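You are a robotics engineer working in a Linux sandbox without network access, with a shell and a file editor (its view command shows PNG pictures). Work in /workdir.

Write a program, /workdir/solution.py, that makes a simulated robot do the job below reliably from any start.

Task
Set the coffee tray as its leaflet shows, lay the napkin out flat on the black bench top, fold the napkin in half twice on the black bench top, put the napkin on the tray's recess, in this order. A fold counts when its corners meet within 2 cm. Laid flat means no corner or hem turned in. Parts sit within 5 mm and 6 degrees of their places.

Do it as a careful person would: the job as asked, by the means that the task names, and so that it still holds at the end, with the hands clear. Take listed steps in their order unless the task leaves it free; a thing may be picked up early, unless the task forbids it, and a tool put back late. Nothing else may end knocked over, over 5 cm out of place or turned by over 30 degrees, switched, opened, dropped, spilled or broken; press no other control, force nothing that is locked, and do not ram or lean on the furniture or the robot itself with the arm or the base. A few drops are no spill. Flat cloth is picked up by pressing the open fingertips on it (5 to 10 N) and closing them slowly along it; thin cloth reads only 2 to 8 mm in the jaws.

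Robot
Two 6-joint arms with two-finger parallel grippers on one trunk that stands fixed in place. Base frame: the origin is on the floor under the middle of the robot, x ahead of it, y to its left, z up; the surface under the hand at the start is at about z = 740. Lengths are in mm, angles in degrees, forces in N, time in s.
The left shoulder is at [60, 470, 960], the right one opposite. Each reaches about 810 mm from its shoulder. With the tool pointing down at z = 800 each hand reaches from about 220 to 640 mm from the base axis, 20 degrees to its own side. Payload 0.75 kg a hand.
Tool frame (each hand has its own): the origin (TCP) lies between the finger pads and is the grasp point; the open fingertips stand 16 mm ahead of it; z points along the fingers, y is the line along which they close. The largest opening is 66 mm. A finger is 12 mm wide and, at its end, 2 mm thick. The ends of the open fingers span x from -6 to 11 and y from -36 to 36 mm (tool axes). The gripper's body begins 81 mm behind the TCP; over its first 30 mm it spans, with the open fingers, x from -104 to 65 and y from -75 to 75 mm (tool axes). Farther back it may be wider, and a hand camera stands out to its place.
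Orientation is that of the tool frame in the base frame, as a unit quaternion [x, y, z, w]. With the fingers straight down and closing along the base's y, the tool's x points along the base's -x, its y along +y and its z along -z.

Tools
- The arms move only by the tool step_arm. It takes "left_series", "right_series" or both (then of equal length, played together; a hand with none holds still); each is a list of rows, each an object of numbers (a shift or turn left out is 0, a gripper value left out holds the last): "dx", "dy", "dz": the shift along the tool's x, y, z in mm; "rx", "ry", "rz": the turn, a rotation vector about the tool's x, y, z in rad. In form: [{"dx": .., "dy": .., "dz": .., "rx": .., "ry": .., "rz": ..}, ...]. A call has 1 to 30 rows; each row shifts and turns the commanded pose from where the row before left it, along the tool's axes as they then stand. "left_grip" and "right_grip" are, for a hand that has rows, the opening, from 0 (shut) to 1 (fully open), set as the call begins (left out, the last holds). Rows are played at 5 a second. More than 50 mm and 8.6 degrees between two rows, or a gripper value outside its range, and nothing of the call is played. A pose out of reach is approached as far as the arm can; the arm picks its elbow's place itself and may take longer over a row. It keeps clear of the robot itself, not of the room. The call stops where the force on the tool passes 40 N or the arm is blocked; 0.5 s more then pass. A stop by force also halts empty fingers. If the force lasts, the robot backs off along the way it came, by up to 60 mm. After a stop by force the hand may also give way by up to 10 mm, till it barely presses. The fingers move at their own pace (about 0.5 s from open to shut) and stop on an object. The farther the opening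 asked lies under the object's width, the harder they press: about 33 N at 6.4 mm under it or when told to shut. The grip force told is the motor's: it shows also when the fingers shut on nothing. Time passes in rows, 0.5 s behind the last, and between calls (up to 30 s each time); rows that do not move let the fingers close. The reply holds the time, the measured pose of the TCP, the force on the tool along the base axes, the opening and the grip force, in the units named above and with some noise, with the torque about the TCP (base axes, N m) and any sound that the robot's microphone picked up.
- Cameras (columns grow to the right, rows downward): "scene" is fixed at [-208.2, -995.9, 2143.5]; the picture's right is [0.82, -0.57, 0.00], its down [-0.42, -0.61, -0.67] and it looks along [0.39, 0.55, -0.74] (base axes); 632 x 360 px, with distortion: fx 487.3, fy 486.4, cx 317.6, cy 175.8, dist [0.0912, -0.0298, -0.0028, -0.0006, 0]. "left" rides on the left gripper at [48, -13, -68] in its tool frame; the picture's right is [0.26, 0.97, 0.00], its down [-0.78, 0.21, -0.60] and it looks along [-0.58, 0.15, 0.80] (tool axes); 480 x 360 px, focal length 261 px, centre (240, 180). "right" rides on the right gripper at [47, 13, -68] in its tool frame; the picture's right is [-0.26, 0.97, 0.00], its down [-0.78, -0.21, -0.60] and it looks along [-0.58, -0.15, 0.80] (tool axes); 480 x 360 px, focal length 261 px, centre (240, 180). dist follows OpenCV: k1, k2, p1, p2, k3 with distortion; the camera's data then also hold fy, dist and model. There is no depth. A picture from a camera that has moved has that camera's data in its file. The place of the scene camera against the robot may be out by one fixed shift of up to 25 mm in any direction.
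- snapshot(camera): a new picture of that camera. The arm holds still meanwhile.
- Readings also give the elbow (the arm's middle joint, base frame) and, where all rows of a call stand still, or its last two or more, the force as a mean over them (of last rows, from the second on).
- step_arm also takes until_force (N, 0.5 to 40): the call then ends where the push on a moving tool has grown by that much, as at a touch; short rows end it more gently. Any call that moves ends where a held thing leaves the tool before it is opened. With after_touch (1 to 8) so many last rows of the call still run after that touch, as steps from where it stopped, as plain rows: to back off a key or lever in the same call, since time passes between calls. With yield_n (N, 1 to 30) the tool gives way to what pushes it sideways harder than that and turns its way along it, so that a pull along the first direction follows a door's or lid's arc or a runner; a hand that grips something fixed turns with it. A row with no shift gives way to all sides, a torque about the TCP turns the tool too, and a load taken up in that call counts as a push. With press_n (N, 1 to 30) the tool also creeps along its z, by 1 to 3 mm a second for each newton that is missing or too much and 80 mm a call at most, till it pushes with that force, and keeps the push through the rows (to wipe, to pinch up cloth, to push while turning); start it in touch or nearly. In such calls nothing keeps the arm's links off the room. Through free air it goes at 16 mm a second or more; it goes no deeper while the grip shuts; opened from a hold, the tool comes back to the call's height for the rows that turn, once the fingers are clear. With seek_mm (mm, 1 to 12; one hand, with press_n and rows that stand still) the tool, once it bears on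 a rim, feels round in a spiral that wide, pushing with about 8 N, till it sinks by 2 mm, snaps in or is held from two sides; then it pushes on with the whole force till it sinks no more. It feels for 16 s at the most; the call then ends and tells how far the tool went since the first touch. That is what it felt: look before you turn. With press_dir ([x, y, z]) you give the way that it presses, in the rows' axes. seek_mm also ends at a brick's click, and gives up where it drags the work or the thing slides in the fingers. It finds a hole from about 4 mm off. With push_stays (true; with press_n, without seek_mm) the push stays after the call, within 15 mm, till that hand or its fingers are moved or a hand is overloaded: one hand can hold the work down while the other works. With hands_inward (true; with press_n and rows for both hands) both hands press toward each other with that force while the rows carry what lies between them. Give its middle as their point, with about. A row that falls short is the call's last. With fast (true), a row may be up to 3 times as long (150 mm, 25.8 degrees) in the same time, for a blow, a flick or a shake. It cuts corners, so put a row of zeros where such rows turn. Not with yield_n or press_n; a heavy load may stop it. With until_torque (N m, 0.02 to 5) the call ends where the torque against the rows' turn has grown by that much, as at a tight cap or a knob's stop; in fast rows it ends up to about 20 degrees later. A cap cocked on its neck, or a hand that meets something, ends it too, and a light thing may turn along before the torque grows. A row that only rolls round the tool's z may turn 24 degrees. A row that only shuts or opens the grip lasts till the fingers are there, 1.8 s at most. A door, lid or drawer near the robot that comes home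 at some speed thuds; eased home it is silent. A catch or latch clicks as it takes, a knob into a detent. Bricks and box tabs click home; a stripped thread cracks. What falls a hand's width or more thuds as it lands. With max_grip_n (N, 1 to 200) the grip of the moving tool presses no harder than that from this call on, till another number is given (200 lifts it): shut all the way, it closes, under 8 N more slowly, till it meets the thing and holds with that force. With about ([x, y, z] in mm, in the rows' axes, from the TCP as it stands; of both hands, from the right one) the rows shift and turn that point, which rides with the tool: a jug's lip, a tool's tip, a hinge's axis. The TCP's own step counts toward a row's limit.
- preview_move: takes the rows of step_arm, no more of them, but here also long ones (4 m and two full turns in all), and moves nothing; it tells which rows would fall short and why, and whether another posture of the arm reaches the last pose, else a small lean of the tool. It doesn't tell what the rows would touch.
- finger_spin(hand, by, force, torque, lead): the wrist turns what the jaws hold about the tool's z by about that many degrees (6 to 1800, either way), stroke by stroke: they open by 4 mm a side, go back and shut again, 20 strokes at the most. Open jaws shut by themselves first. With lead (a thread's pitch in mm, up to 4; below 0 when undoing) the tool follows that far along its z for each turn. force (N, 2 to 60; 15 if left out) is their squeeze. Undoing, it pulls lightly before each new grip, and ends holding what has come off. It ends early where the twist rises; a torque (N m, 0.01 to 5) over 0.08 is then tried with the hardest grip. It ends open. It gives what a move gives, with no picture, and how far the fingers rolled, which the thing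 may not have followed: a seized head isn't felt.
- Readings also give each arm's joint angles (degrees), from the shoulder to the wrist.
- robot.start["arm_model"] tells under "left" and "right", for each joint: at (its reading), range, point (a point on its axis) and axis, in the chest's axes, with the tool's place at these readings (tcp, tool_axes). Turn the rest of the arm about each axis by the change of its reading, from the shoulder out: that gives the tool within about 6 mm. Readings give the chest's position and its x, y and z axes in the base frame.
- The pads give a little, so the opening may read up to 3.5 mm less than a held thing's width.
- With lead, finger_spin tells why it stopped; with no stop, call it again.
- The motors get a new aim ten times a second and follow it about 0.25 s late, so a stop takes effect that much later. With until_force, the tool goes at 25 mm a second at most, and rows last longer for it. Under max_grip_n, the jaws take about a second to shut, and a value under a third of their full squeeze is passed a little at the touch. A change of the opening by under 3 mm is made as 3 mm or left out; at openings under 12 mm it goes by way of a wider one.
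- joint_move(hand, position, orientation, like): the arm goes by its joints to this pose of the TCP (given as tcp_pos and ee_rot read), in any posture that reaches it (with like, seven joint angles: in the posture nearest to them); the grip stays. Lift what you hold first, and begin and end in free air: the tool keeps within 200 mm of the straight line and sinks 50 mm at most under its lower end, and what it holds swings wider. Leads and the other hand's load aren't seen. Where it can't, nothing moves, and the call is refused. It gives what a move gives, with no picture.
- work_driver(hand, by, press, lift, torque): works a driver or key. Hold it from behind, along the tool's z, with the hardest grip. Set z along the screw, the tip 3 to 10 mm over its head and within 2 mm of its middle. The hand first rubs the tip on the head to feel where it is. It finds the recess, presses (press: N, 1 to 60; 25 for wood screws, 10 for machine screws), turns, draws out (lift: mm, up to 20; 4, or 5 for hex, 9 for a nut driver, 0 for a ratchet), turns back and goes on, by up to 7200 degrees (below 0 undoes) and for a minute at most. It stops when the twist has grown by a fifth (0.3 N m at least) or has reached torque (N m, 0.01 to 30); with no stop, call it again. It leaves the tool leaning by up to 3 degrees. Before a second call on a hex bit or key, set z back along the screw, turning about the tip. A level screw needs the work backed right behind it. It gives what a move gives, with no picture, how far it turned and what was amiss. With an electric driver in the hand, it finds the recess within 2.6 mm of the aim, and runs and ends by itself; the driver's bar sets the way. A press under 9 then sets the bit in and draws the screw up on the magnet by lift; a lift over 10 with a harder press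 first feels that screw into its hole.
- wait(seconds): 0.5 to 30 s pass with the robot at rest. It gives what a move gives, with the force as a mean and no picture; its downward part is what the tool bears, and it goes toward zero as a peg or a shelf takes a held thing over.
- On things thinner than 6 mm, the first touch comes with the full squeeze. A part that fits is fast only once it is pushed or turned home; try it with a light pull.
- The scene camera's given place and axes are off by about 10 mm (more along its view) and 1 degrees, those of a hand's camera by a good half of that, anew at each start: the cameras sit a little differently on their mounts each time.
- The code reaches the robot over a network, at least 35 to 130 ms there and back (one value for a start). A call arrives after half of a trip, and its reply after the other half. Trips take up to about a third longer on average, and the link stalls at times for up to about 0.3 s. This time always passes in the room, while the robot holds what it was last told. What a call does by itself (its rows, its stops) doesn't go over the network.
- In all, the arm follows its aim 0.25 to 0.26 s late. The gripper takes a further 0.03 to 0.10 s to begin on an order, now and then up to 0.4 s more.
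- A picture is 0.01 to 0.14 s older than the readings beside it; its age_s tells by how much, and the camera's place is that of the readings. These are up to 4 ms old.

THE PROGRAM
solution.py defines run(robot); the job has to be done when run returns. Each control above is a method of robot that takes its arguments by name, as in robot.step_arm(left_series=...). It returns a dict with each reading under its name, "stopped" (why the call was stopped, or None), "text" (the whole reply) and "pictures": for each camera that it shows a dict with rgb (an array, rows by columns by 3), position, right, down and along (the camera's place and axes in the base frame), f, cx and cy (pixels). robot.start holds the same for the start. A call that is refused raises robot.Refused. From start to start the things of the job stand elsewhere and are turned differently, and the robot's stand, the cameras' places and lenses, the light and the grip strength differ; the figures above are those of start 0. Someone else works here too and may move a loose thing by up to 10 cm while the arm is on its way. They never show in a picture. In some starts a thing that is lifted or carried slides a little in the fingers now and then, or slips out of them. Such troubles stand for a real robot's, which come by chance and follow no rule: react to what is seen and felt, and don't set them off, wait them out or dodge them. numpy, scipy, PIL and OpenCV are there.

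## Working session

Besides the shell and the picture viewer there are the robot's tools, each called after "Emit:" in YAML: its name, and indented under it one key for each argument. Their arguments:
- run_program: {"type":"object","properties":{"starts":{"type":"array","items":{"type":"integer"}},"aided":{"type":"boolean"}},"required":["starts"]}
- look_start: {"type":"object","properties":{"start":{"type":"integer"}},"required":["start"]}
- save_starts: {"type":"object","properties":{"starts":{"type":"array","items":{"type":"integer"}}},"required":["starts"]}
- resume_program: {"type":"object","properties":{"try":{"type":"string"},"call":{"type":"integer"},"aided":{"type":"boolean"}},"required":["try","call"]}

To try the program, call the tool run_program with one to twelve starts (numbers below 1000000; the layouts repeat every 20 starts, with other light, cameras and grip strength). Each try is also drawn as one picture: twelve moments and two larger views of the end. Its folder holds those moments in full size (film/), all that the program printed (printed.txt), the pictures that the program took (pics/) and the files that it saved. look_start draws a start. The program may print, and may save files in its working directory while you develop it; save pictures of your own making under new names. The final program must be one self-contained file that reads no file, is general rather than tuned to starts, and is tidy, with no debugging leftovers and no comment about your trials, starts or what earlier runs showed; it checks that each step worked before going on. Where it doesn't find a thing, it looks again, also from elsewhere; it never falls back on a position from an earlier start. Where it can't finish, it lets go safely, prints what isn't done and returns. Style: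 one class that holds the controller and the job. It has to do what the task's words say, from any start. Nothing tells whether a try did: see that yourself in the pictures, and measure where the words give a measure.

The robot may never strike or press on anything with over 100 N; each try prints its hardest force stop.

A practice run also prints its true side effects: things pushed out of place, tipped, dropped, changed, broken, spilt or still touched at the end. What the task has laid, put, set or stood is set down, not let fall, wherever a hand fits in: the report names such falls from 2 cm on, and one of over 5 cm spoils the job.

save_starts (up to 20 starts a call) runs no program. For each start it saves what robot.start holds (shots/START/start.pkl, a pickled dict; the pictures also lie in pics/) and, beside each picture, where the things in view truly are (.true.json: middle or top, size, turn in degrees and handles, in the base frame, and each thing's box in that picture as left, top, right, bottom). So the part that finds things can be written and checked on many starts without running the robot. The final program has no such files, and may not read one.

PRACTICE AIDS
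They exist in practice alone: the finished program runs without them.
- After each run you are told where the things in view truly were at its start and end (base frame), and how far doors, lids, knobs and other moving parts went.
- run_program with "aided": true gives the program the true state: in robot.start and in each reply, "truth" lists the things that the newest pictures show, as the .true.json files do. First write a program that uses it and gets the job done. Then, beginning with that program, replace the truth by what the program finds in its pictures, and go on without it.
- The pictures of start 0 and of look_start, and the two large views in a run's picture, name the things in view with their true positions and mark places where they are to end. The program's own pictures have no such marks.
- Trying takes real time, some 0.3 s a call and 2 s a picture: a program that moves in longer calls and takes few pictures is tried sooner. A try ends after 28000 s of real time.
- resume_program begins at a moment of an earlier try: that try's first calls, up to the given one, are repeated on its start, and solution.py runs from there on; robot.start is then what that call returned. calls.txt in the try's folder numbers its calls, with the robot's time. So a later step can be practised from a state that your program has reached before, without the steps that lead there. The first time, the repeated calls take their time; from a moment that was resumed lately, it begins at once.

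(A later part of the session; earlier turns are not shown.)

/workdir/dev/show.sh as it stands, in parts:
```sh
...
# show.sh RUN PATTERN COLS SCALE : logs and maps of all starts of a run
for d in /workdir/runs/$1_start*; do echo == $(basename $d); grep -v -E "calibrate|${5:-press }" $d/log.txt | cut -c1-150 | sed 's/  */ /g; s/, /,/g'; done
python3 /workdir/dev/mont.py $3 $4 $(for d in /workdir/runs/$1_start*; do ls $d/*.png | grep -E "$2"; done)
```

Emit:
run_program:
  starts: [0,1,2,3,4,5,7,13]
  aided: true

```text
start 0: the program ran to its end; ended at 734 s after 402 calls; force stops 0; side effects: none; picture: runs/093_start0/film.png
truly, at the start (base frame, mm): small water glass middle [610.0, -238.0, 776.0], turned -57.0 degrees; brass candle dish middle [503.0, -238.0, 746.0], turned -80.0 degrees; mini pumpkin middle [724.0, -266.0, 763.0], turned -94.0 degrees; red sugar pot middle [415.0, -242.0, 759.0], turned -90.0 degrees; little cream jug middle [333.0, -235.0, 766.0], turned -163.0 degrees; little saucer middle [381.0, -321.0, 748.0], turned -96.0 degrees; green coffee cup middle [298.0, -318.0, 765.0], turned -84.0 degrees; wooden sugar lid middle [482.0, -319.0, 753.0], turned -84.0 degrees; night light candle middle [590.0, -313.0, 751.0], turned -112.0 degrees; napkin middle [500.0, 206.0, 757.0], its own corners [[496.0, 313.0, 742.0], [491.0, 222.0, 740.0], [450.0, 119.0, 741.0], [461.0, 116.0, 743.0]], 21% lying open; black bench top top [545.0, 33.0, 740.0], turned 90.0 degrees; tray's recess top [391.0, -72.0, 748.0], turned -90.0 degrees; oak coffee tray middle [460.0, -72.0, 749.0], turned -90.0 degrees; raffia spool middle [395.0, -435.0, 754.0], turned -90.0 degrees; pin frog middle [315.0, -435.0, 750.0], turned -90.0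 degrees; stem tape middle [475.0, -435.0, 749.0], turned -90.0 degrees
truly, at the end (base frame, mm): small water glass middle [610.0, -238.0, 776.0], turned -57.0 degrees; mini pumpkin middle [724.0, -266.0, 763.0], turned -94.0 degrees; red sugar pot middle [415.0, -242.0, 759.0], turned -90.0 degrees; little cream jug middle [333.0, -235.0, 766.0], turned -163.0 degrees; little saucer middle [381.0, -321.0, 748.0], turned -96.0 degrees; green coffee cup middle [298.0, -318.0, 765.0], turned -84.0 degrees; wooden sugar lid middle [482.0, -319.0, 753.0], turned -84.0 degrees; night light candle middle [590.0, -313.0, 751.0], turned -112.0 degrees; napkin middle [391.0, 190.0, 752.0], its own corners [[335.0, 227.0, 741.0], [323.0, 213.0, 760.0], [429.0, 326.0, 741.0], [416.0, 173.0, 742.0]], 30% lying open; black bench top top [545.0, 33.0, 740.0], turned 90.0 degrees; tray's recess top [391.0, -72.0, 748.0], turned -90.0 degrees; pin frog middle [315.0, -435.0, 750.0], turned -90.0 degrees; raffia spool middle [395.0, -435.0, 754.0], turned -90.0 degrees; brown box right front ear middle [317.0, -592.0, 741.0], turned to -0.0 degrees (shut 90.0, open 0.0); brown box inner wall middle [430.0, -532.0, 741.0], turned to -0.0 degrees (shut 90.0, open 0.0); stem tape middle [475.0, -435.0, 749.0], turned -90.0 degrees
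truly, parts that move: brown box right front ear turns from 90 (shut) to 0 (open) degrees: -0 at the start, -0 to -0 on the way, -0 at the end; brown box inner wall turns from 90 (shut) to 0 (open) degrees: -0 at the start, -0 to -0 on the way, -0 at the end

start 1: the program ran to its end; ended at 552 s after 293 calls; force stops 0; side effects: none; picture: runs/093_start1/film.png
truly, at the start (base frame, mm): small water glass middle [688.0, -274.0, 776.0], turned 17.0 degrees; brass candle dish middle [511.0, -239.0, 746.0], turned -103.0 degrees; mini pumpkin middle [604.0, -284.0, 763.0], turned -176.0 degrees; red sugar pot middle [408.0, -233.0, 759.0], turned -177.0 degrees; little cream jug middle [331.0, -224.0, 766.0], turned -93.0 degrees; little saucer middle [389.0, -319.0, 748.0], turned 1.0 degrees; green coffee cup middle [307.0, -320.0, 765.0], turned -90.0 degrees; wooden sugar lid middle [465.0, -320.0, 753.0], turned -90.0 degrees; night light candle middle [530.0, -308.0, 751.0], turned -99.0 degrees; napkin middle [443.0, 202.0, 761.0], its own corners [[493.0, 308.0, 741.0], [439.0, 227.0, 741.0], [359.0, 118.0, 741.0], [485.0, 200.0, 760.0]], 23% lying open; black bench top top [545.0, 33.0, 740.0], turned 90.0 degrees; tray's recess top [391.0, -72.0, 748.0], turned -90.0 degrees; oak coffee tray middle [460.0, -72.0, 749.0], turned -90.0 degrees; raffia spool middle [395.0, -435.0, 754.0], turned -90.0 degrees; pin frog middle [315.0, -435.0, 750.0], turned -90.0 degrees; stem tape middle [475.0, -435.0, 749.0], turned -90.0 degrees
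truly, at the end (base frame, mm): small water glass middle [688.0, -274.0, 776.0], turned 17.0 degrees; brass candle dish middle [511.0, -239.0, 746.0], turned -103.0 degrees; mini pumpkin middle [604.0, -284.0, 763.0], turned -176.0 degrees; red sugar pot middle [408.0, -233.0, 759.0], turned -177.0 degrees; little cream jug middle [331.0, -224.0, 766.0], turned -93.0 degrees; little saucer middle [389.0, -319.0, 748.0], turned 1.0 degrees; green coffee cup middle [307.0, -320.0, 765.0], turned -90.0 degrees; wooden sugar lid middle [465.0, -320.0, 753.0], turned -90.0 degrees; night light candle middle [530.0, -308.0, 751.0], turned -99.0 degrees; napkin middle [357.0, 223.0, 745.0], its own corners [[307.0, 116.0, 741.0], [285.0, 82.0, 745.0], [320.0, 360.0, 752.0], [328.0, 338.0, 741.0]], 46% lying open; black bench top top [545.0, 33.0, 740.0], turned 90.0 degrees; tray's recess top [391.0, -72.0, 748.0], turned -90.0 degrees; pin frog middle [315.0, -435.0, 750.0], turned -90.0 degrees; raffia spool middle [395.0, -435.0, 754.0], turned -90.0 degrees; brown box right front ear middle [317.0, -592.0, 741.0], turned to -0.0 degrees (shut 90.0, open 0.0); brown box inner wall middle [430.0, -532.0, 741.0], turned to -0.0 degrees (shut 90.0, open 0.0)
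truly, parts that move: brown box right front ear turns from 90 (shut) to 0 (open) degrees: -0 at the start, -0 to -0 on the way, -0 at the end; brown box inner wall turns from 90 (shut) to 0 (open) degrees: -0 at the start, -0 to -0 on the way, -0 at the end; brown box right side turns from 90 (shut) to 0 (open) degrees: -0 at the start, -0 to -0 on the way, -0 at the end

start 2: the program ran to its end; ended at 447 s after 249 calls; force stops 0; side effects: none; picture: runs/093_start2/film.png
truly, at the start (base frame, mm): small water glass middle [723.0, -265.0, 776.0], turned 140.0 degrees; brass candle dish middle [681.0, -425.0, 746.0], turned 75.0 degrees; mini pumpkin middle [696.0, -350.0, 763.0], turned 99.0 degrees; red sugar pot middle [354.0, -461.0, 759.0], turned -77.0 degrees; little cream jug middle [536.0, -343.0, 766.0], turned 96.0 degrees; little saucer middle [430.0, -359.0, 748.0], turned 71.0 degrees; green coffee cup middle [300.0, -361.0, 765.0], turned -79.0 degrees; wooden sugar lid middle [494.0, -455.0, 753.0], turned -147.0 degrees; night light candle middle [602.0, -407.0, 751.0], turned 108.0 degrees; napkin middle [416.0, 140.0, 760.0], its own corners [[466.0, 237.0, 741.0], [413.0, 145.0, 741.0], [336.0, 71.0, 741.0], [308.0, 143.0, 741.0]], 22% lying open; black bench top top [545.0, -67.0, 740.0], turned 90.0 degrees; tray's recess top [391.0, -172.0, 748.0], turned -90.0 degrees; oak coffee tray middle [460.0, -172.0, 749.0], turned -90.0 degrees; pin frog middle [315.0, -535.0, 750.0], turned -90.0 degrees; raffia spool middle [395.0, -535.0, 754.0], turned -90.0 degrees; stem tape middle [475.0, -535.0, 749.0], turned -90.0 degrees
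truly, at the end (base frame, mm): small water glass middle [723.0, -265.0, 776.0], turned 140.0 degrees; brass candle dish middle [681.0, -425.0, 746.0], turned 75.0 degrees; mini pumpkin middle [696.0, -350.0, 763.0], turned 99.0 degrees; red sugar pot middle [354.0, -461.0, 759.0], turned -77.0 degrees; little cream jug middle [536.0, -343.0, 766.0], turned 96.0 degrees; little saucer middle [430.0, -359.0, 748.0], turned 71.0 degrees; green coffee cup middle [300.0, -361.0, 765.0], turned -79.0 degrees; wooden sugar lid middle [494.0, -455.0, 753.0], turned -147.0 degrees; night light candle middle [602.0, -407.0, 751.0], turned 108.0 degrees; napkin middle [403.0, 122.0, 742.0], its own corners [[561.0, 259.0, 741.0], [271.0, 279.0, 742.0], [251.0, -9.0, 741.0], [531.0, -30.0, 741.0]], 96% lying open; tray's recess top [391.0, -172.0, 748.0], turned -90.0 degrees; pin frog middle [315.0, -535.0, 750.0], turned -90.0 degrees; raffia spool middle [395.0, -535.0, 754.0], turned -90.0 degrees; stem tape middle [475.0, -535.0, 749.0], turned -90.0 degrees; brown box inner wall middle [430.0, -632.0, 741.0], turned to -0.0 degrees (shut 90.0, open 0.0); brown box right front ear middle [317.0, -692.0, 741.0], turned to -0.0 degrees (shut 90.0, open 0.0)
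truly, parts that move: brown box inner wall turns from 90 (shut) to 0 (open) degrees: -0 at the start, -0 to -0 on the way, -0 at the end; brown box right front ear turns from 90 (shut) to 0 (open) degrees: -0 at the start, -0 to -0 on the way, -0 at the end

start 3: the program ran to its end; ended at 925 s after 535 calls; force stops 0; side effects: none; picture: runs/093_start3/film.png
truly, at the start (base frame, mm): small water glass middle [720.0, -286.0, 776.0], turned -63.0 degrees; brass candle dish middle [595.0, -343.0, 746.0], turned 164.0 degrees; mini pumpkin middle [755.0, -382.0, 763.0], turned -146.0 degrees; red sugar pot middle [467.0, -345.0, 759.0], turned -162.0 degrees; little cream jug middle [367.0, -344.0, 766.0], turned -61.0 degrees; little saucer middle [387.0, -420.0, 748.0], turned -90.0 degrees; green coffee cup middle [287.0, -413.0, 765.0], turned -95.0 degrees; wooden sugar lid middle [465.0, -420.0, 753.0], turned -90.0 degrees; night light candle middle [578.0, -421.0, 751.0], turned 58.0 degrees; napkin middle [404.0, 101.0, 757.0], its own corners [[471.0, 205.0, 748.0], [407.0, 130.0, 741.0], [288.0, 36.0, 741.0], [438.0, 72.0, 760.0]], 24% lying open; black bench top top [545.0, -67.0, 740.0], turned 90.0 degrees; tray's recess top [391.0, -172.0, 748.0], turned -90.0 degrees; raffia spool middle [395.0, -535.0, 754.0], turned -90.0 degrees; pin frog middle [315.0, -535.0, 750.0], turned -90.0 degrees; stem tape middle [475.0, -535.0, 749.0], turned -90.0 degrees; oak coffee tray middle [460.0, -172.0, 749.0], turned -90.0 degrees
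truly, at the end (base frame, mm): small water glass middle [720.0, -286.0, 776.0], turned -63.0 degrees; brass candle dish middle [595.0, -343.0, 746.0], turned 164.0 degrees; mini pumpkin middle [755.0, -382.0, 763.0], turned -146.0 degrees; red sugar pot middle [467.0, -345.0, 759.0], turned -162.0 degrees; little cream jug middle [367.0, -344.0, 766.0], turned -61.0 degrees; little saucer middle [387.0, -420.0, 748.0], turned -90.0 degrees; green coffee cup middle [287.0, -413.0, 765.0], turned -95.0 degrees; wooden sugar lid middle [465.0, -420.0, 753.0], turned -90.0 degrees; night light candle middle [578.0, -421.0, 751.0], turned 58.0 degrees; napkin middle [460.0, 105.0, 742.0], its own corners [[576.0, 273.0, 751.0], [611.0, -13.0, 759.0], [335.0, -56.0, 753.0], [296.0, 216.0, 754.0]], 98% lying open; black bench top top [545.0, -67.0, 740.0], turned 90.0 degrees; tray's recess top [391.0, -172.0, 748.0], turned -90.0 degrees; pin frog middle [315.0, -535.0, 750.0], turned -90.0 degrees; raffia spool middle [395.0, -535.0, 754.0], turned -90.0 degrees; stem tape middle [475.0, -535.0, 749.0], turned -90.0 degrees; brown box inner wall middle [430.0, -632.0, 741.0], turned to -0.0 degrees (shut 90.0, open 0.0)
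truly, parts that move: brown box inner wall turns from 90 (shut) to 0 (open) degrees: -0 at the start, -0 to -0 on the way, -0 at the end

start 4: the program ran to its end; ended at 410 s after 218 calls; force stops 0; side effects: none; picture: runs/093_start4/film.png
truly, at the start (base frame, mm): small water glass middle [683.0, -231.0, 776.0], turned 0.0 degrees; brass candle dish middle [420.0, -241.0, 746.0], turned -72.0 degrees; mini pumpkin middle [682.0, -311.0, 763.0], turned -70.0 degrees; red sugar pot middle [596.0, -243.0, 759.0], turned 176.0 degrees; little cream jug middle [295.0, -237.0, 766.0], turned -77.0 degrees; little saucer middle [389.0, -357.0, 748.0], turned -179.0 degrees; green coffee cup middle [300.0, -314.0, 765.0], turned -94.0 degrees; wooden sugar lid middle [507.0, -251.0, 753.0], turned -83.0 degrees; night light candle middle [527.0, -328.0, 751.0], turned -95.0 degrees; napkin middle [486.0, 178.0, 761.0], its own corners [[517.0, 292.0, 745.0], [486.0, 199.0, 741.0], [412.0, 49.0, 741.0], [525.0, 215.0, 771.0]], 26% lying open; black bench top top [545.0, 33.0, 740.0], turned 90.0 degrees; tray's recess top [391.0, -72.0, 748.0], turned -90.0 degrees; oak coffee tray middle [460.0, -72.0, 749.0], turned -90.0 degrees; raffia spool middle [395.0, -435.0, 754.0], turned -90.0 degrees; pin frog middle [315.0, -435.0, 750.0], turned -90.0 degrees; stem tape middle [475.0, -435.0, 749.0], turned -90.0 degrees
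truly, at the end (base frame, mm): small water glass middle [683.0, -231.0, 776.0], turned 0.0 degrees; brass candle dish middle [420.0, -241.0, 746.0], turned -72.0 degrees; mini pumpkin middle [682.0, -311.0, 763.0], turned -70.0 degrees; red sugar pot middle [596.0, -243.0, 759.0], turned 176.0 degrees; little cream jug middle [295.0, -237.0, 766.0], turned -77.0 degrees; little saucer middle [389.0, -357.0, 748.0], turned -179.0 degrees; green coffee cup middle [300.0, -314.0, 765.0], turned -94.0 degrees; wooden sugar lid middle [507.0, -251.0, 753.0], turned -83.0 degrees; night light candle middle [527.0, -328.0, 751.0], turned -95.0 degrees; napkin middle [483.0, 188.0, 743.0], its own corners [[644.0, 310.0, 741.0], [566.0, 76.0, 741.0], [351.0, 66.0, 741.0], [360.0, 349.0, 741.0]], 88% lying open; black bench top top [545.0, 33.0, 740.0], turned 90.0 degrees; tray's recess top [391.0, -72.0, 748.0], turned -90.0 degrees; pin frog middle [315.0, -435.0, 750.0], turned -90.0 degrees; raffia spool middle [395.0, -435.0, 754.0], turned -90.0 degrees; brown box right front ear middle [317.0, -592.0, 741.0], turned to -0.0 degrees (shut 90.0, open 0.0); brown box inner wall middle [430.0, -532.0, 741.0], turned to -0.0 degrees (shut 90.0, open 0.0)
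truly, parts that move: brown box right front ear turns from 90 (shut) to 0 (open) degrees: -0 at the start, -0 to -0 on the way, -0 at the end; brown box inner wall turns from 90 (shut) to 0 (open) degrees: -0 at the start, -0 to -0 on the way, -0 at the end; brown box front wall turns from 90 (shut) to 0 (open) degrees: -0 at the start, -0 to -0 on the way, -0 at the end

start 5: the program ran to its end; ended at 511 s after 287 calls; force stops 0; side effects: none; picture: runs/093_start5/film.png
truly, at the start (base frame, mm): small water glass middle [592.0, -371.0, 776.0], turned -83.0 degrees; brass candle dish middle [503.0, -337.0, 746.0], turned -104.0 degrees; mini pumpkin middle [707.0, -294.0, 763.0], turned 153.0 degrees; red sugar pot middle [420.0, -341.0, 759.0], turned -178.0 degrees; little cream jug middle [336.0, -332.0, 766.0], turned -57.0 degrees; little saucer middle [422.0, -421.0, 748.0], turned -30.0 degrees; green coffee cup middle [322.0, -438.0, 765.0], turned -36.0 degrees; wooden sugar lid middle [747.0, -380.0, 753.0], turned -152.0 degrees; night light candle middle [532.0, -440.0, 751.0], turned 93.0 degrees; napkin middle [428.0, 58.0, 759.0], its own corners [[449.0, 180.0, 742.0], [434.0, 80.0, 741.0], [342.0, -50.0, 741.0], [469.0, 58.0, 751.0]], 22% lying open; black bench top top [545.0, -67.0, 740.0], turned 90.0 degrees; tray's recess top [391.0, -172.0, 748.0], turned -90.0 degrees; oak coffee tray middle [460.0, -172.0, 749.0], turned -90.0 degrees; raffia spool middle [395.0, -535.0, 754.0], turned -90.0 degrees; pin frog middle [315.0, -535.0, 750.0], turned -90.0 degrees; stem tape middle [475.0, -535.0, 749.0], turned -90.0 degrees
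truly, at the end (base frame, mm): small water glass middle [592.0, -371.0, 776.0], turned -83.0 degrees; brass candle dish middle [503.0, -337.0, 746.0], turned -104.0 degrees; mini pumpkin middle [707.0, -294.0, 763.0], turned 153.0 degrees; red sugar pot middle [420.0, -341.0, 759.0], turned -178.0 degrees; little cream jug middle [336.0, -332.0, 766.0], turned -57.0 degrees; little saucer middle [422.0, -421.0, 748.0], turned -30.0 degrees; green coffee cup middle [322.0, -438.0, 765.0], turned -36.0 degrees; wooden sugar lid middle [747.0, -380.0, 753.0], turned -152.0 degrees; night light candle middle [532.0, -440.0, 751.0], turned 93.0 degrees; napkin middle [389.0, -171.0, 751.0], its own corners [[319.0, -95.0, 754.0], [329.0, -117.0, 752.0], [316.0, -103.0, 749.0], [328.0, -99.0, 750.0]], 25% lying open; black bench top top [545.0, -67.0, 740.0], turned 90.0 degrees; tray's recess top [391.0, -172.0, 748.0], turned -90.0 degrees; pin frog middle [315.0, -535.0, 750.0], turned -90.0 degrees; raffia spool middle [395.0, -535.0, 754.0], turned -90.0 degrees; stem tape middle [475.0, -535.0, 749.0], turned -90.0 degrees; brown box inner wall middle [430.0, -632.0, 741.0], turned to -0.0 degrees (shut 90.0, open 0.0)
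truly, parts that move: brown box inner wall turns from 90 (shut) to 0 (open) degrees: -0 at the start, -0 to -0 on the way, -0 at the end

start 7: the program ran to its end; ended at 402 s after 224 calls; force stops 0; side effects: none; picture: runs/093_start7/film.png
truly, at the start (base frame, mm): small water glass middle [581.0, -346.0, 776.0], turned -99.0 degrees; brass candle dish middle [508.0, -340.0, 746.0], turned -91.0 degrees; mini pumpkin middle [552.0, -435.0, 763.0], turned -37.0 degrees; red sugar pot middle [428.0, -341.0, 759.0], turned -105.0 degrees; little cream jug middle [346.0, -338.0, 766.0], turned 2.0 degrees; little saucer middle [395.0, -426.0, 748.0], turned -90.0 degrees; green coffee cup middle [302.0, -416.0, 765.0], turned -82.0 degrees; wooden sugar lid middle [465.0, -420.0, 753.0], turned -90.0 degrees; night light candle middle [730.0, -271.0, 751.0], turned -150.0 degrees; napkin middle [502.0, 84.0, 755.0], its own corners [[531.0, 180.0, 741.0], [486.0, 103.0, 740.0], [418.0, 3.0, 741.0], [510.0, 64.0, 776.0]], 23% lying open; black bench top top [545.0, -67.0, 740.0], turned 90.0 degrees; tray's recess top [391.0, -172.0, 748.0], turned -90.0 degrees; stem tape middle [475.0, -535.0, 749.0], turned -90.0 degrees; raffia spool middle [395.0, -535.0, 754.0], turned -90.0 degrees; votive middle [555.0, -530.0, 753.0], turned -90.0 degrees; oak coffee tray middle [460.0, -172.0, 749.0], turned -90.0 degrees
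truly, at the end (base frame, mm): small water glass middle [581.0, -346.0, 776.0], turned -99.0 degrees; brass candle dish middle [508.0, -340.0, 746.0], turned -91.0 degrees; mini pumpkin middle [552.0, -435.0, 763.0], turned -37.0 degrees; red sugar pot middle [428.0, -341.0, 759.0], turned -105.0 degrees; little cream jug middle [346.0, -338.0, 766.0], turned 2.0 degrees; little saucer middle [395.0, -426.0, 748.0], turned -90.0 degrees; green coffee cup middle [302.0, -416.0, 765.0], turned -82.0 degrees; wooden sugar lid middle [465.0, -420.0, 753.0], turned -90.0 degrees; night light candle middle [730.0, -271.0, 751.0], turned -150.0 degrees; napkin middle [399.0, 140.0, 743.0], its own corners [[325.0, 324.0, 758.0], [591.0, 214.0, 741.0], [455.0, -52.0, 745.0], [323.0, 56.0, 743.0]], 87% lying open; black bench top top [545.0, -67.0, 740.0], turned 90.0 degrees; tray's recess top [391.0, -172.0, 748.0], turned -90.0 degrees; pin frog middle [315.0, -535.0, 750.0], turned -90.0 degrees; raffia spool middle [395.0, -535.0, 754.0], turned -90.0 degrees; stem tape middle [475.0, -535.0, 749.0], turned -90.0 degrees; brown box inner wall middle [430.0, -632.0, 741.0], turned to -0.0 degrees (shut 90.0, open 0.0)
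truly, parts that move: brown box inner wall turns from 90 (shut) to 0 (open) degrees: -0 at the start, -0 to -0 on the way, -0 at the end

start 13: the program ran to its end; ended at 442 s after 212 calls; force stops 0; side effects: none; picture: runs/093_start13/film.png
truly, at the start (base frame, mm): small water glass middle [597.0, -153.0, 776.0], turned -92.0 degrees; brass candle dish middle [509.0, -164.0, 746.0], turned -83.0 degrees; mini pumpkin middle [604.0, -225.0, 763.0], turned -86.0 degrees; red sugar pot middle [414.0, -143.0, 759.0], turned -74.0 degrees; little cream jug middle [334.0, -129.0, 766.0], turned 69.0 degrees; little saucer middle [387.0, -220.0, 748.0], turned -90.0 degrees; green coffee cup middle [300.0, -226.0, 765.0], turned 106.0 degrees; wooden sugar lid middle [471.0, -234.0, 753.0], turned 0.0 degrees; night light candle middle [682.0, -209.0, 751.0], turned 21.0 degrees; napkin middle [478.0, 300.0, 755.0], its own corners [[500.0, 413.0, 741.0], [460.0, 335.0, 741.0], [339.0, 251.0, 741.0], [481.0, 225.0, 745.0]], 26% lying open; black bench top top [545.0, 133.0, 740.0], turned 90.0 degrees; tray's recess top [391.0, 28.0, 748.0], turned -90.0 degrees; oak coffee tray middle [460.0, 28.0, 749.0], turned -90.0 degrees; pin frog middle [315.0, -335.0, 750.0], turned -90.0 degrees; raffia spool middle [395.0, -335.0, 754.0], turned -90.0 degrees; stem tape middle [475.0, -335.0, 749.0], turned -90.0 degrees
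truly, at the end (base frame, mm): small water glass middle [597.0, -153.0, 776.0], turned -92.0 degrees; brass candle dish middle [509.0, -164.0, 746.0], turned -83.0 degrees; mini pumpkin middle [604.0, -225.0, 763.0], turned -86.0 degrees; red sugar pot middle [414.0, -143.0, 759.0], turned -74.0 degrees; little cream jug middle [334.0, -129.0, 766.0], turned 69.0 degrees; little saucer middle [387.0, -220.0, 748.0], turned -90.0 degrees; green coffee cup middle [300.0, -226.0, 765.0], turned 106.0 degrees; wooden sugar lid middle [471.0, -234.0, 753.0], turned 0.0 degrees; night light candle middle [682.0, -209.0, 751.0], turned 21.0 degrees; napkin middle [360.0, 295.0, 749.0], its own corners [[246.0, 155.0, 743.0], [232.0, 420.0, 747.0], [480.0, 438.0, 745.0], [484.0, 204.0, 748.0]], 63% lying open; black bench top top [545.0, 133.0, 740.0], turned 90.0 degrees; tray's recess top [391.0, 28.0, 748.0], turned -90.0 degrees; brown box right front ear middle [317.0, -492.0, 741.0], turned to -0.0 degrees (shut 90.0, open 0.0); pin frog middle [315.0, -335.0, 750.0], turned -90.0 degrees; raffia spool middle [395.0, -335.0, 754.0], turned -90.0 degrees; brown box inner wall middle [430.0, -432.0, 741.0], turned to -0.0 degrees (shut 90.0, open 0.0)
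truly, parts that move: brown box right front ear turns from 90 (shut) to 0 (open) degrees: -0 at the start, -0 to -0 on the way, -0 at the end; brown box inner wall turns from 90 (shut) to 0 (open) degrees: -0 at the start, -0 to -0 on the way, -0 at the end; brown box front wall turns from 90 (shut) to 0 (open) degrees: -0 at the start, -0 to -0 on the way, -0 at the end; brown box left front ear turns from 90 (shut) to 0 (open) degrees: -0 at the start, -0 to -0 on the way, -0 at the end
```

```bash
cd /workdir; cat dev/f.sh; for s in 0 1 2 3 4 5 7 13; do echo == $s; grep -E "SHAPE|VERDICT|RESULT|faults|LAY|lower|present|OFF|ALOFT|TRUTH survey|kite" runs/093_start$s/log.txt | cut -c1-150 | sed 's/TRUTH survey \([0-9.]*\) .*/survey \1/'; done
```

```text
#!/bin/bash
# f.sh pattern RUN... : terse lines
p=$1; shift
for r in "$@"; do for d in /workdir/runs/${r}_*; do echo "== $(basename $d)"; grep -hE "$p" $d/log.txt | grep -v CHECKPOINT | sed -E 's/^ *[0-9.]+ //;s/, /,/g;s/np.float64//g;s/np.int64//g;s/([1-9][0-9]*\.[0-9])[0-9]*/\1/g;s/(\b0\.[0-9][0-9])[0-9]*/\1/g;s/\.0\b//g;s/tips \[\[[-0-9]+,-3[0-9]+,2[0-9]+\],/L[/' | cut -c1-${W:-150}; done; done
== 0
   9.6 #7 survey 0.21
   9.6 #7 kite [268.  71.]
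  78.4 #38 LAY sideways 338 1.7 1.4
 101.2 #49 survey 0.35
 147.4 #74 LAY toward 237 1.4 1.4
 182.7 #92 survey 0.82
 182.7 #92 faults 0.82 [7.6 0.6 0.6 0.5] [234. 293. 265. 273.] [26.  0.  3.  6.] [395. 358.]
 204.8 #104 survey 0.84
 204.8 #104 faults 0.84 [3.  0.5 0.4 0.5] [245. 281. 287. 271.] [24.  0.  0.  2.] [401. 364.]
 226.0 #117 survey 0.91
 226.0 #117 faults 0.91 [3.  0.6 0.4 0.4] [262. 291. 290. 272.] [8. 0. 0. 1.] [401. 387.]
 244.3 #128 survey 0.92
 244.3 #128 faults 0.92 [0.5 0.6 0.4 0.5] [267. 291. 290. 280.] [13.  0.  0.  2.] [413. 384.]
 262.8 #139 survey 0.95
 262.8 #139 faults 0.95 [0.6 0.6 0.4 0.5] [284. 290. 290. 265.] [1. 0. 0. 0.] [403. 395.]
 281.7 #151 survey 0.97
 281.7 #151 faults 0.97 [0.9 0.5 0.4 0.4] [282. 290. 295. 279.] [0. 0. 0. 2.] [408. 403.]
 300.2 #162 survey 0.96
 300.2 #162 faults 0.96 [0.4 0.6 0.5 0.5] [278. 291. 294. 283.] [3. 0. 0. 3.] [414. 396.]
 319.7 #174 survey 0.97
 319.7 #174 faults 0.97 [0.4 0.6 0.5 0.4] [283. 290. 295. 287.] [0. 0. 0. 2.] [413. 403.]
 397.5 #212 LAY toward 250 2.0 1.7
 430.6 #228 survey 0.84
 430.6 #228 faults 0.84 [0.8 0.8 0.7 0.3] [250. 297. 243. 281.] [ 1.  0.  0. 19.] [401. 358.]
 453.9 #243 survey 0.89
 453.9 #243 faults 0.89 [0.9 0.5 0.8 1.2] [284. 299. 253. 278.] [ 0.  0.  4. 23.] [405. 382.]
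 472.2 #254 survey 0.91
 472.2 #254 faults 0.91 [0.9 0.6 1.  1.4] [289. 300. 254. 279.] [ 0.  0.  3. 23.] [407. 385.]
 498.4 #271 survey 0.91
 498.4 #271 faults 0.91 [0.5 0.6 0.5 3. ] [284. 292. 267. 281.] [ 0.  0.  0. 24.] [409. 385.]
 519.5 #284 survey 0.92
 519.5 #284 faults 0.92 [0.8 0.5 0.6 1.3] [290. 293. 268. 278.] [ 0.  0.  0. 23.] [411. 387.]
 537.9 #295 survey 0.93
 537.9 #295 faults 0.93 [0.6 0.6 0.4 3. ] [284. 294. 269. 276.] [ 0.  0.  0. 14.] [413. 380.]
 556.0 #306 survey 0.94
 556.0 #306 faults 0.94 [0.5 0.5 0.4 3. ] [286. 291. 272. 276.] [0. 0. 0. 7.] [410. 385.]
 574.1 #317 survey 0.96
 574.1 #317 faults 0.96 [0.6 0.6 0.5 3. ] [288. 290. 268. 283.] [0. 0. 0. 0.] [411. 387.]
 593.9 #329 survey 0.98
 593.9 #329 faults 0.98 [0.7 0.5 0.5 0.6] [289. 293. 286. 275.] [0. 0. 0. 0.] [413. 395.]
 612.7 #340 survey 0.98
 612.7 #340 faults 0.98 [0.6 0.5 0.5 1. ] [286. 293. 286. 280.] [0. 0. 0. 0.] [413. 397.]
 659.9 #365 lower [[19.0, 333.0], [26.0, 45.0]] 289
 689.0 #380 SHAPE [152. 309.] [ 9.  9.  9. 10.] fill 0.935 turn 2 true [9, 23, 283, 283, 296, 297]
 689.0 #380 VERDICT True
 724.6 #397 SHAPE [165. 245.] [ 3. 65. 57. 60.] fill 0.639 turn -4 true [26, 97, 103, 137, 154, 156]
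 724.6 #397 VERDICT False
 731.1 #401 survey 0.28
 731.1 #401 RESULT budget
== 1
   9.0 #7 survey 0.22
   9.0 #7 kite [164. 113.]
  56.6 #30 LAY sideways 279 1.8 1.0
  84.5 #42 survey 0.36
 107.7 #55 LAY toward 199 2.4 1.0
 139.7 #72 survey 0.39
 139.7 #72 kite [165. 192.]
 195.7 #96 LAY sideways 205 3.1 1.4
 217.7 #107 survey 0.28
 244.1 #122 LAY toward 218 2.1 1.4
 276.1 #139 survey 0.31
 276.1 #139 kite [159. 260.]
 330.7 #165 LAY sideways 337 2.1 1.4
 357.0 #177 survey 0.42
 381.1 #191 LAY toward 240 2.1 1.4
 411.9 #207 survey 0.91
 411.9 #207 faults 0.91 [1.  0.5 0.7 0.9] [287. 281. 279. 279.] [4. 5. 0. 6.] [397. 400.]
 434.0 #222 survey 0.93
 434.0 #222 faults 0.93 [1.  0.6 0.7 0.8] [286. 277. 284. 286.] [3. 6. 0. 6.] [398. 404.]
 453.0 #234 survey 0.95
 453.0 #234 faults 0.95 [1.  0.5 0.6 0.7] [289. 290. 290. 283.] [3. 0. 0. 5.] [412. 403.]
 516.2 #273 lower [[68.0, 329.0], [31.0, 53.0]] 279
 543.7 #288 SHAPE [151. 306.] [27. 13. 12. 24.] fill 0.868 turn -9 true [26, 41, 223, 245, 260, 280]
 543.7 #288 VERDICT False
 549.5 #292 survey 0.45
 549.5 #292 RESULT budget
== 2
   8.6 #7 survey 0.22
   8.6 #7 kite [104. 138.]
  70.6 #34 LAY sideways 259 2.4 2.0
  92.1 #45 survey 0.46
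 128.5 #68 LAY toward 344 2.0 0.0
 158.4 #85 survey 0.20
 158.4 #85 kite [215. 383.]
 217.7 #115 LAY sideways 296 2.6 1.4
 243.3 #127 survey 0.27
 272.6 #144 LAY toward 267 1.9 1.4
 304.8 #162 survey 0.87
 304.8 #162 faults 0.87 [2.3 0.9 0.5 0.3] [232. 289. 273. 275.] [0. 0. 9. 0.] [370. 385.]
 324.4 #174 survey 0.90
 324.4 #174 faults 0.90 [3.3 0.8 0.9 0.4] [249. 292. 276. 272.] [ 0.  0. 10.  0.] [383. 386.]
 342.4 #185 survey 0.91
 342.4 #185 faults 0.91 [2.  0.9 0.6 0.4] [260. 286. 270. 282.] [ 0.  0. 13.  0.] [388. 389.]
 360.0 #196 survey 0.94
 360.0 #196 faults 0.94 [0.4 0.6 0.5 0.4] [285. 294. 277. 279.] [ 0.  0. 10.  3.] [404. 399.]
 378.4 #208 survey 0.94
 378.4 #208 faults 0.94 [1.2 0.8 0.9 0.4] [269. 293. 281. 283.] [ 0.  0. 10.  0.] [396. 400.]
 401.2 #221 survey 0.94
 401.2 #221 faults 0.94 [0.5 0.8 0.6 0.4] [285. 286. 278. 286.] [ 0.  0. 10.  4.] [406. 396.]
 424.6 #236 survey 0.94
 424.6 #236 faults 0.94 [0.5 1.9 0.6 0.4] [294. 268. 282. 281.] [0. 2. 8. 4.] [406. 390.]
 442.6 #248 survey 0.95
 442.6 #248 faults 0.95 [0.7 0.6 0.7 0.4] [278. 289. 284. 286.] [0. 0. 7. 2.] [403. 400.]
 442.6 #248 RESULT budget
== 3
   7.5 #7 survey 0.23
   7.5 #7 kite [185. 181.]
  73.0 #33 LAY sideways 186 2.5 1.6
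  96.2 #44 survey 0.37
 121.3 #57 LAY toward 245 1.9 1.6
 153.2 #73 survey 0.88
 153.2 #73 faults 0.88 [0.8 0.7 0.2 2.2] [284. 285. 265. 270.] [ 0.  0.  2. 13.] [407. 373.]
 175.0 #88 survey 0.96
 175.0 #88 faults 0.96 [0.7 0.6 0.4 0.7] [286. 282. 290. 290.] [0. 1. 3. 2.] [411. 401.]
 246.0 #121 LAY toward 250 1.9 1.9
 280.7 #139 survey 0.90
 280.7 #139 faults 0.90 [0.4 0.7 0.2 0.7] [279. 291. 266. 270.] [ 0.  0.  0. 11.] [409. 372.]
 301.1 #153 survey 0.91
 301.1 #153 faults 0.91 [0.3 0.7 3.  2.1] [286. 287. 270. 268.] [ 0.  0.  0. 13.] [409. 376.]
 319.4 #165 survey 0.95
 319.4 #165 faults 0.95 [0.5 0.7 0.3 1.1] [291. 292. 268. 278.] [0. 0. 0. 0.] [411. 386.]
 338.4 #178 survey 0.97
 338.4 #178 faults 0.97 [0.5 0.7 0.2 1.3] [286. 289. 282. 284.] [0. 0. 0. 0.] [411. 396.]
 360.6 #193 survey 0.98
 360.6 #193 faults 0.98 [0.5 0.7 0.3 0.6] [290. 292. 288. 280.] [0. 1. 0. 0.] [412. 401.]
 381.3 #205 survey 0.98
 381.3 #205 faults 0.98 [0.6 0.7 0.3 0.8] [294. 289. 285. 284.] [0. 1. 1. 0.] [417. 397.]
 447.8 #236 LAY toward 250 1.6 2.2
 480.6 #252 survey 0.93
 480.6 #252 faults 0.93 [0.3 1.3 0.7 1.1] [280. 291. 282. 281.] [ 0.  0.  0. 17.] [415. 387.]
 499.2 #265 survey 0.94
 499.2 #265 faults 0.94 [0.5 1.3 1.  0.7] [282. 289. 281. 292.] [ 0.  0.  2. 14.] [414. 394.]
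 522.0 #280 survey 0.99
 522.0 #280 faults 0.99 [0.3 0.9 0.6 0.9] [287. 292. 288. 284.] [0. 0. 0. 0.] [416. 398.]
 610.9 #334 survey 0.94
 610.9 #334 faults 0.94 [0.6 1.1 0.8 1.1] [274. 291. 280. 270.] [0. 0. 0. 0.] [402. 387.]
 630.8 #348 survey 0.98
 630.8 #348 faults 0.98 [1.2 1.3 3.  0.6] [278. 288. 289. 285.] [0. 0. 1. 0.] [407. 399.]
 647.6 #359 survey 0.99
 647.6 #359 faults 0.99 [1.  0.9 0.7 1. ] [284. 292. 289. 280.] [0. 0. 0. 0.] [410. 399.]
 673.5 #375 survey 0.99
 673.5 #375 faults 0.99 [0.3 1.1 0.8 0.9] [287. 289. 288. 287.] [0. 0. 1. 0.] [417. 397.]
 696.8 #390 survey 0.99
 696.8 #390 faults 0.99 [0.7 0.7 0.7 1.1] [291. 292. 290. 279.] [0. 1. 0. 0.] [414. 401.]
 719.6 #406 survey 0.99
 719.6 #406 faults 0.99 [0.3 0.9 0.6 0.9] [286. 291. 291. 286.] [0. 0. 0. 0.] [416. 400.]
 808.6 #461 survey 0.93
 808.6 #461 faults 0.93 [0.5 1.  0.8 1.1] [275. 292. 283. 266.] [0. 0. 0. 3.] [404. 385.]
 831.6 #476 survey 0.99
 831.6 #476 faults 0.99 [0.7 0.8 0.8 1.1] [285. 294. 289. 279.] [0. 0. 0. 0.] [411. 400.]
 850.0 #489 survey 0.99
 850.0 #489 faults 0.99 [0.8 1.  0.6 0.7] [281. 292. 291. 284.] [0. 0. 0. 0.] [411. 401.]
 875.0 #504 survey 0.99
 875.0 #504 faults 0.99 [0.3 0.9 0.8 0.7] [288. 292. 288. 287.] [0. 0. 0. 0.] [416. 400.]
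 898.1 #519 survey 0.99
 898.1 #519 faults 0.99 [0.2 0.8 0.6 0.9] [287. 293. 291. 282.] [0. 0. 0. 0.] [418. 398.]
 921.3 #534 survey 0.99
 921.3 #534 faults 0.99 [0.5 0.7 0.7 1. ] [291. 294. 292. 276.] [0. 0. 0. 0.] [413. 401.]
 921.3 #534 RESULT budget
== 4
   9.0 #7 survey 0.24
   9.0 #7 kite [200.  76.]
  25.3 #18 kite [261. 171.]
  90.8 #45 LAY sideways 209 3.5 1.4
 117.4 #56 survey 0.19
 151.2 #76 LAY toward 312 2.1 1.4
 181.7 #91 survey 0.53
 181.7 #91 kite [214. 269.]
 232.8 #115 LAY sideways 265 1.8 2.1
 255.0 #126 survey 0.63
 280.3 #139 LAY toward 233 1.8 2.1
 312.8 #156 survey 0.79
 312.8 #156 faults 0.79 [1.6 0.6 0.4 0.5] [257. 231. 287. 282.] [3. 0. 0. 9.] [386. 358.]
 331.2 #168 survey 0.84
 331.2 #168 faults 0.84 [1.4 0.5 0.4 0.6] [278. 226. 289. 283.] [0. 2. 0. 4.] [393. 367.]
 351.5 #181 survey 0.85
 351.5 #181 faults 0.85 [1.4 0.3 0.3 0.7] [279. 228. 291. 285.] [2. 3. 0. 0.] [395. 369.]
 370.9 #194 survey 0.87
 370.9 #194 faults 0.87 [0.8 1.2 0.3 0.5] [276. 230. 294. 291.] [0. 2. 0. 6.] [394. 375.]
 389.8 #206 survey 0.88
 389.8 #206 faults 0.88 [0.6 1.2 0.3 0.4] [272. 233. 295. 289.] [0. 2. 0. 0.] [397. 369.]
 407.5 #217 survey 0.88
 407.5 #217 faults 0.88 [0.9 0.7 0.9 0.3] [284. 227. 283. 287.] [0. 0. 2. 0.] [393. 370.]
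 407.5 #217 RESULT budget
== 5
   9.6 #7 survey 0.22
   9.6 #7 kite [190. 182.]
  61.4 #31 LAY sideways 327 2.2 1.7
  82.8 #42 survey 0.52
 106.9 #55 LAY toward 218 2.1 1.7
 140.8 #72 survey 0.90
 140.8 #72 faults 0.90 [0.8 0.7 0.6 1.3] [275. 288. 260. 269.] [0. 0. 0. 3.] [398. 374.]
 159.1 #84 survey 0.97
 159.1 #84 faults 0.97 [0.6 0.7 0.6 1.7] [283. 281. 271. 293.] [0. 0. 0. 0.] [405. 393.]
 177.1 #95 survey 0.98
 177.1 #95 faults 0.98 [0.4 0.6 0.7 0.4] [289. 289. 288. 283.] [0. 0. 0. 5.] [409. 403.]
 227.5 #126 survey 0.93
 227.5 #126 faults 0.93 [0.5 0.7 0.8 1. ] [281. 286. 281. 273.] [1. 0. 0. 6.] [404. 388.]
 251.1 #141 survey 0.97
 251.1 #141 faults 0.97 [0.3 0.6 0.9 0.8] [293. 288. 283. 278.] [0. 0. 0. 4.] [407. 401.]
 270.9 #154 survey 0.99
 270.9 #154 faults 0.99 [0.5 0.7 0.6 0.6] [289. 286. 289. 291.] [0. 0. 0. 4.] [413. 404.]
 324.1 #186 survey 0.92
 324.1 #186 faults 0.92 [1.7 0.6 0.6 0.7] [274. 290. 285. 280.] [8. 0. 0. 6.] [406. 392.]
 344.2 #198 survey 0.97
 344.2 #198 faults 0.97 [0.7 0.8 0.8 0.7] [284. 290. 289. 285.] [1. 0. 0. 4.] [414. 397.]
 390.9 #224 lower [[74.0, 370.0], [50.0, 82.0]] 289
 420.6 #239 SHAPE [150. 304.] [7. 3. 2. 5.] fill 0.961 turn -5 true [7, 17, 282, 285, 293, 295]
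 420.6 #239 VERDICT True
 457.3 #257 SHAPE [153. 160.] [6. 5. 2. 7.] fill 0.923 turn 0 true [7, 9, 13, 15, 16, 20]
 457.3 #257 VERDICT True
 460.2 #258 OFF [  1. 218.]
 489.5 #274 SHAPE [148. 155.] [ 7. 10.  5.  5.] fill 0.922 turn -1 true [10, 11, 13, 18, 19, 23]
 489.5 #274 VERDICT True
 489.5 #274 OFF [-0. 27.]
 507.2 #286 SHAPE [148. 151.] [ 7. 13.  3.  3.] fill 0.939 turn -1 true [10, 11, 13, 18, 19, 24]
 507.2 #286 VERDICT True
 507.2 #286 OFF [-3.  0.]
 507.2 #286 RESULT done
== 7
   8.7 #7 survey 0.22
   8.7 #7 kite [237.  43.]
  69.5 #35 LAY sideways 336 2.2 1.7
  90.7 #46 survey 0.44
 116.6 #60 LAY toward 223 1.7 1.7
 147.7 #77 survey 0.64
 147.7 #77 kite [ 46. 248.]
 200.6 #103 LAY sideways 289 1.4 1.7
 226.6 #115 survey 0.40
 255.3 #132 LAY toward 286 2.2 1.4
 284.7 #148 survey 0.75
 284.7 #148 faults 0.75 [0.7 0.6 0.5 1.3] [183. 298. 278. 286.] [ 4.  0.  0. 17.] [342. 393.]
 303.6 #160 survey 0.81
 303.6 #160 faults 0.81 [1.  0.8 0.5 0.9] [192. 297. 287. 289.] [3. 0. 0. 3.] [348. 400.]
 322.7 #173 survey 0.80
 322.7 #173 faults 0.80 [1.3 0.5 0.4 1.1] [198. 293. 278. 293.] [1. 0. 0. 2.] [352. 397.]
 341.8 #185 survey 0.83
 341.8 #185 faults 0.83 [1.3 1.1 0.4 0.9] [200. 293. 286. 288.] [0. 0. 0. 0.] [354. 398.]
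 361.0 #197 survey 0.85
 361.0 #197 faults 0.85 [1.8 0.9 0.4 0.9] [205. 297. 285. 289.] [3. 0. 1. 0.] [356. 401.]
 379.9 #210 survey 0.84
 379.9 #210 faults 0.84 [1.4 0.7 0.5 1. ] [210. 294. 277. 292.] [2. 0. 1. 0.] [360. 397.]
 400.0 #223 survey 0.86
 400.0 #223 faults 0.86 [2.3 1.  0.5 1. ] [212. 293. 287. 283.] [0. 0. 0. 0.] [359. 397.]
 400.0 #223 RESULT budget
== 13
  10.1 #7 survey 0.25
  10.1 #7 kite [156. 129.]
  66.4 #32 LAY sideways 340 2.2 0.7
  92.4 #44 survey 0.55
 116.1 #56 LAY toward 347 2.3 0.4
 151.6 #75 survey 0.39
 151.6 #75 kite [192. 113.]
 219.2 #105 LAY sideways 319 2.0 1.7
 242.1 #116 survey 0.26
 275.7 #134 LAY toward 337 1.7 1.7
 307.4 #150 survey 0.52
 307.4 #150 kite [194. 104.]
 364.4 #174 LAY sideways 336 1.3 1.0
 386.9 #185 survey 0.56
 410.0 #197 LAY toward 227 2.2 1.0
 439.7 #211 survey 0.62
 439.7 #211 RESULT budget
```

```bash
cd /workdir; c(){ awk -v a=$2 -v b=$3 '{n=substr($2,2)+0; if(n>=a&&n<=b)print}' runs/093_start$1/log.txt | grep -v CHECKP | sed -E 's/^ *[0-9.]+ //;s/, /,/g;s/np.float64//g;s/np.int64//g;s/([1-9][0-9]*\.[0-9])[0-9]*/\1/g;s/(\b0\.[0-9][0-9])[0-9]*/\1/g;s/\.0\b//g;s/ +/ /g' | cut -c1-150; }; echo S0; c 0 174 228; echo S3; c 3 88 125; echo; c 3 280 334; echo S5; c 5 95 186
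```

```text
S0
#174 TRUTH survey 0.97 [[34,26,11],[-3,309,8],[289,354,1],[316,62,1]] 0.98 754
#174 faults 0.97 [0.4 0.6 0.5 0.4] [283. 290. 295. 287.] [0. 0. 0. 2.] [413. 403.]
#177 TRUTH near [[34,26,11],[-3,309,8],[289,354,1],[316,62,1]] 0.98 754
#177 corner right [38. 25.] 91 [233,300] 16
#185 press right 36 [-0.42 -0.33 2.8] [3.7,7.1,12.6] 50 50 9
#187 firm right 2 [ 0.68 -0.09 2.7] [4.2,6.3,13.2] 50 50 9
#189 TRUTH near [[28,36,11],[-5,298,8],[285,352,1],[308,58,1]] 0.93 756
#189 corner left [ 1. 297.] 90 [204,255] 10
#194 press left 36 [ 0.97 -0.88 2] [-0.4,-0.6,11] -35 -35 0
#196 firm left 3.7 [ 1.4 -2.1 2] [-1.5,-0.3,11.8] -35 -35 0
#212 LAY toward 250 2 1.7
#214 TRUTH laid [[16,43,9],[39,299,1],[272,325,1],[241,42,2]] 0.8 759
#228 TRUTH survey 0.84 [[15,31,11],[38,301,1],[272,325,1],[241,42,2]] 0.82 761
#228 faults 0.84 [0.8 0.8 0.7 0.3] [250. 297. 243. 281.] [ 1. 0. 0. 19.] [401. 358.]
#228 DRAG 3 [4.5 6.3 3.6 7.1] [0 0 0 0]
S3
#88 TRUTH survey 0.96 [[281,380,8],[283,100,15],[8,79,4],[-5,370,3]] 0.95 755
#88 faults 0.96 [0.7 0.6 0.4 0.7] [286. 282. 290. 290.] [0. 1. 3. 2.] [411. 401.]
#91 TRUTH near [[281,380,8],[283,100,15],[8,79,4],[-5,370,3]] 0.95 755
#91 corner right [ 9. 79.] 79 [164,288] 24
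#96 press right 35.9 [0.5 1.1 1.7] [-5.1,-10.6,12.8] 49 49 0
#98 firm right 1.9 [0.7 2.7 1.7 ] [-2.5,-4.9,11.9] 49 49 0
#100 TRUTH near [[280,381,8],[278,98,15],[8,93,24],[-7,363,3]] 0.91 764
#100 corner left [ -3. 364.] 97 [166,249] 15
#105 press left 36 [ 0.47 -0.6 1.5] [1.4,-0.4,15.2] -42 -42 0
#107 firm left 3.6 [-1 -3.1 1.6] [-0.4,-2.6,8.6] -42 -42 0
#121 LAY toward 250 1.9 1.9
#123 TRUTH laid [[296,356,9],[286,68,15],[19,73,28],[40,321,0]] 0.87 768

#280 TRUTH survey 0.99 [[314,350,13],[309,65,18],[32,58,7],[34,340,12]] 0.97 758
#280 faults 0.99 [0.3 0.9 0.6 0.9] [287. 292. 288. 284.] [0. 0. 0. 0.] [416. 398.]
#283 TRUTH near [[314,350,13],[309,65,18],[32,58,7],[34,340,12]] 0.97 758
#283 corner right [37. 60.] 94 [117,262] 13
#288 press right 36.1 [0.95 0.55 1.7] [-4.9,-7.6,10.7] 42 42 0
#290 firm right 1.9 [3.2 0.62 1.8] [-2.5,-4.1,10.7] 42 42 0
#292 TRUTH near [[313,348,13],[299,63,18],[42,63,24],[31,331,12]] 0.92 764
#292 corner left [ 40. 339.] 100 [176,244] 27
#297 press left 36 [0.14 0.98 1.7] [-5.8,3.9,11.8] -44 -44 0
#299 firm left 0 [ 1.7 -1.8 1.6] [-4.2,1.1,7.5] -44 -44 0
#303 TRUTH near [[304,351,13],[299,65,19],[42,63,24],[28,327,13]] 0.92 764
#303 corner left [ 38. 330.] 102 [232,164] 31
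#309 press left 40 [-0.03 1.6 1.6] [1.1,-1.7,10.9] -41 -41 0
#311 firm left 0.9 [-0.73 0.21 1.6] [-1.6,-0.3,8.2] -41 -41 0
#315 TRUTH near [[294,356,13],[299,70,19],[42,63,24],[22,325,13]] 0.9 764
#315 corner left [ 28. 331.] 107 [83,151] 36
#321 press left 43.8 [1.3 1.6 1.5 ] [-0.2,-0.8,16.1] -41 -41 0
#323 firm left 0 [1.4 0.61 1.4 ] [-0.3,-0.3,14.7] -41 -41 0
#334 TRUTH survey 0.94 [[286,360,13],[299,75,18],[34,58,12],[17,326,14]] 0.92 758
#334 faults 0.94 [0.6 1.1 0.8 1.1] [274. 291. 280. 270.] [0. 0. 0. 0.] [402. 387.]
#334 DRAG 3 [3.2 4. 2.6 4.6] [0 0 1 0]
S5
#95 TRUTH survey 0.98 [[302,366,1],[17,311,1],[65,31,1],[350,80,1]] 0.96 747
#95 faults 0.98 [0.4 0.6 0.7 0.4] [289. 289. 288. 283.] [0. 0. 0. 5.] [409. 403.]
#98 TRUTH near [[302,366,1],[17,311,1],[65,31,1],[350,80,1]] 0.96 747
#98 corner right [60. 33.] 95 [173,300] 13
#103 press right 35.7 [-0.49 0.33 1.8] [3,5.4,14.4] 52 52 0
#105 firm right 2.1 [-1.7 1 2.2] [1.4,3.4,12.8] 52 52 0
#107 TRUTH near [[303,364,1],[17,308,1],[71,27,6],[340,76,1]] 0.93 756
#107 corner left [ 12. 310.] 87 [300,213] 7
#112 press left 36 [1.1 0.3 2.4] [1.6,0.3,16.2] -31 -31 0
#114 firm left 5.5 [-0.48 -3.6 2.5] [-0.7,-3.2,14.4] -31 -31 0
#115 STOPPED stopped in row 5 (left hand): the held thing left the tool; the commanded pose is now the measured one []
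#126 TRUTH survey 0.93 [[286,370,1],[10,295,1],[60,25,9],[337,84,1]] 0.92 757
#126 faults 0.93 [0.5 0.7 0.8 1. ] [281. 286. 281. 273.] [1. 0. 0. 6.] [404. 388.]
#126 DRAG 1 [2.7 3.5 2.5 4.3] [0 0 1 1]
#141 TRUTH survey 0.97 [[329,338,1],[49,272,1],[96,-1,4],[385,55,1]] 0.96 750
#141 faults 0.97 [0.3 0.6 0.9 0.8] [293. 288. 283. 278.] [0. 0. 0. 4.] [407. 401.]
#141 DRAG 3 [1.8 2.2 2.4 2.9] [1 0 0 0]
#154 TRUTH survey 0.99 [[314,352,1],[24,293,1],[78,8,5],[362,69,1]] 0.98 747
#154 faults 0.99 [0.5 0.7 0.6 0.6] [289. 286. 289. 291.] [0. 0. 0. 4.] [413. 404.]
#157 TRUTH near [[314,352,1],[24,293,1],[78,8,5],[362,69,1]] 0.98 747
#157 corner right [77. 8.] 82 [282,300] 11
#162 press right 35.8 [ 1.7 -0.68 2] [-2.7,-6.1,13] 55 55 0
#164 firm right 2 [0.04 3.3 2] [-2.6,-2.9,11.3] 55 55 0
#166 TRUTH near [[312,351,1],[23,286,1],[81,11,18],[353,64,1]] 0.93 758
#166 corner left [ 18. 289.] 88 [283,200] 7
#172 press left 36 [ 2.6 -1.2 2.4] [-1.4,3.2,15.4] -29 -29 0
#174 firm left 1 [ 2.1 -4.1 2.5 ] [-1.1,1.2,11.7] -29 -29 0
#175 STOPPED stopped in row 5 (left hand): the held thing left the tool; the commanded pose is now the measured one []
#186 TRUTH survey 0.92 [[295,356,1],[15,276,1],[79,4,15],[349,69,1]] 0.92 759
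#186 faults 0.92 [1.7 0.6 0.6 0.7] [274. 290. 285. 280.] [8. 0. 0. 6.] [406. 392.]
#186 DRAG 2 [3.8 3.3 2. 3.3] [1 0 0 1]
```

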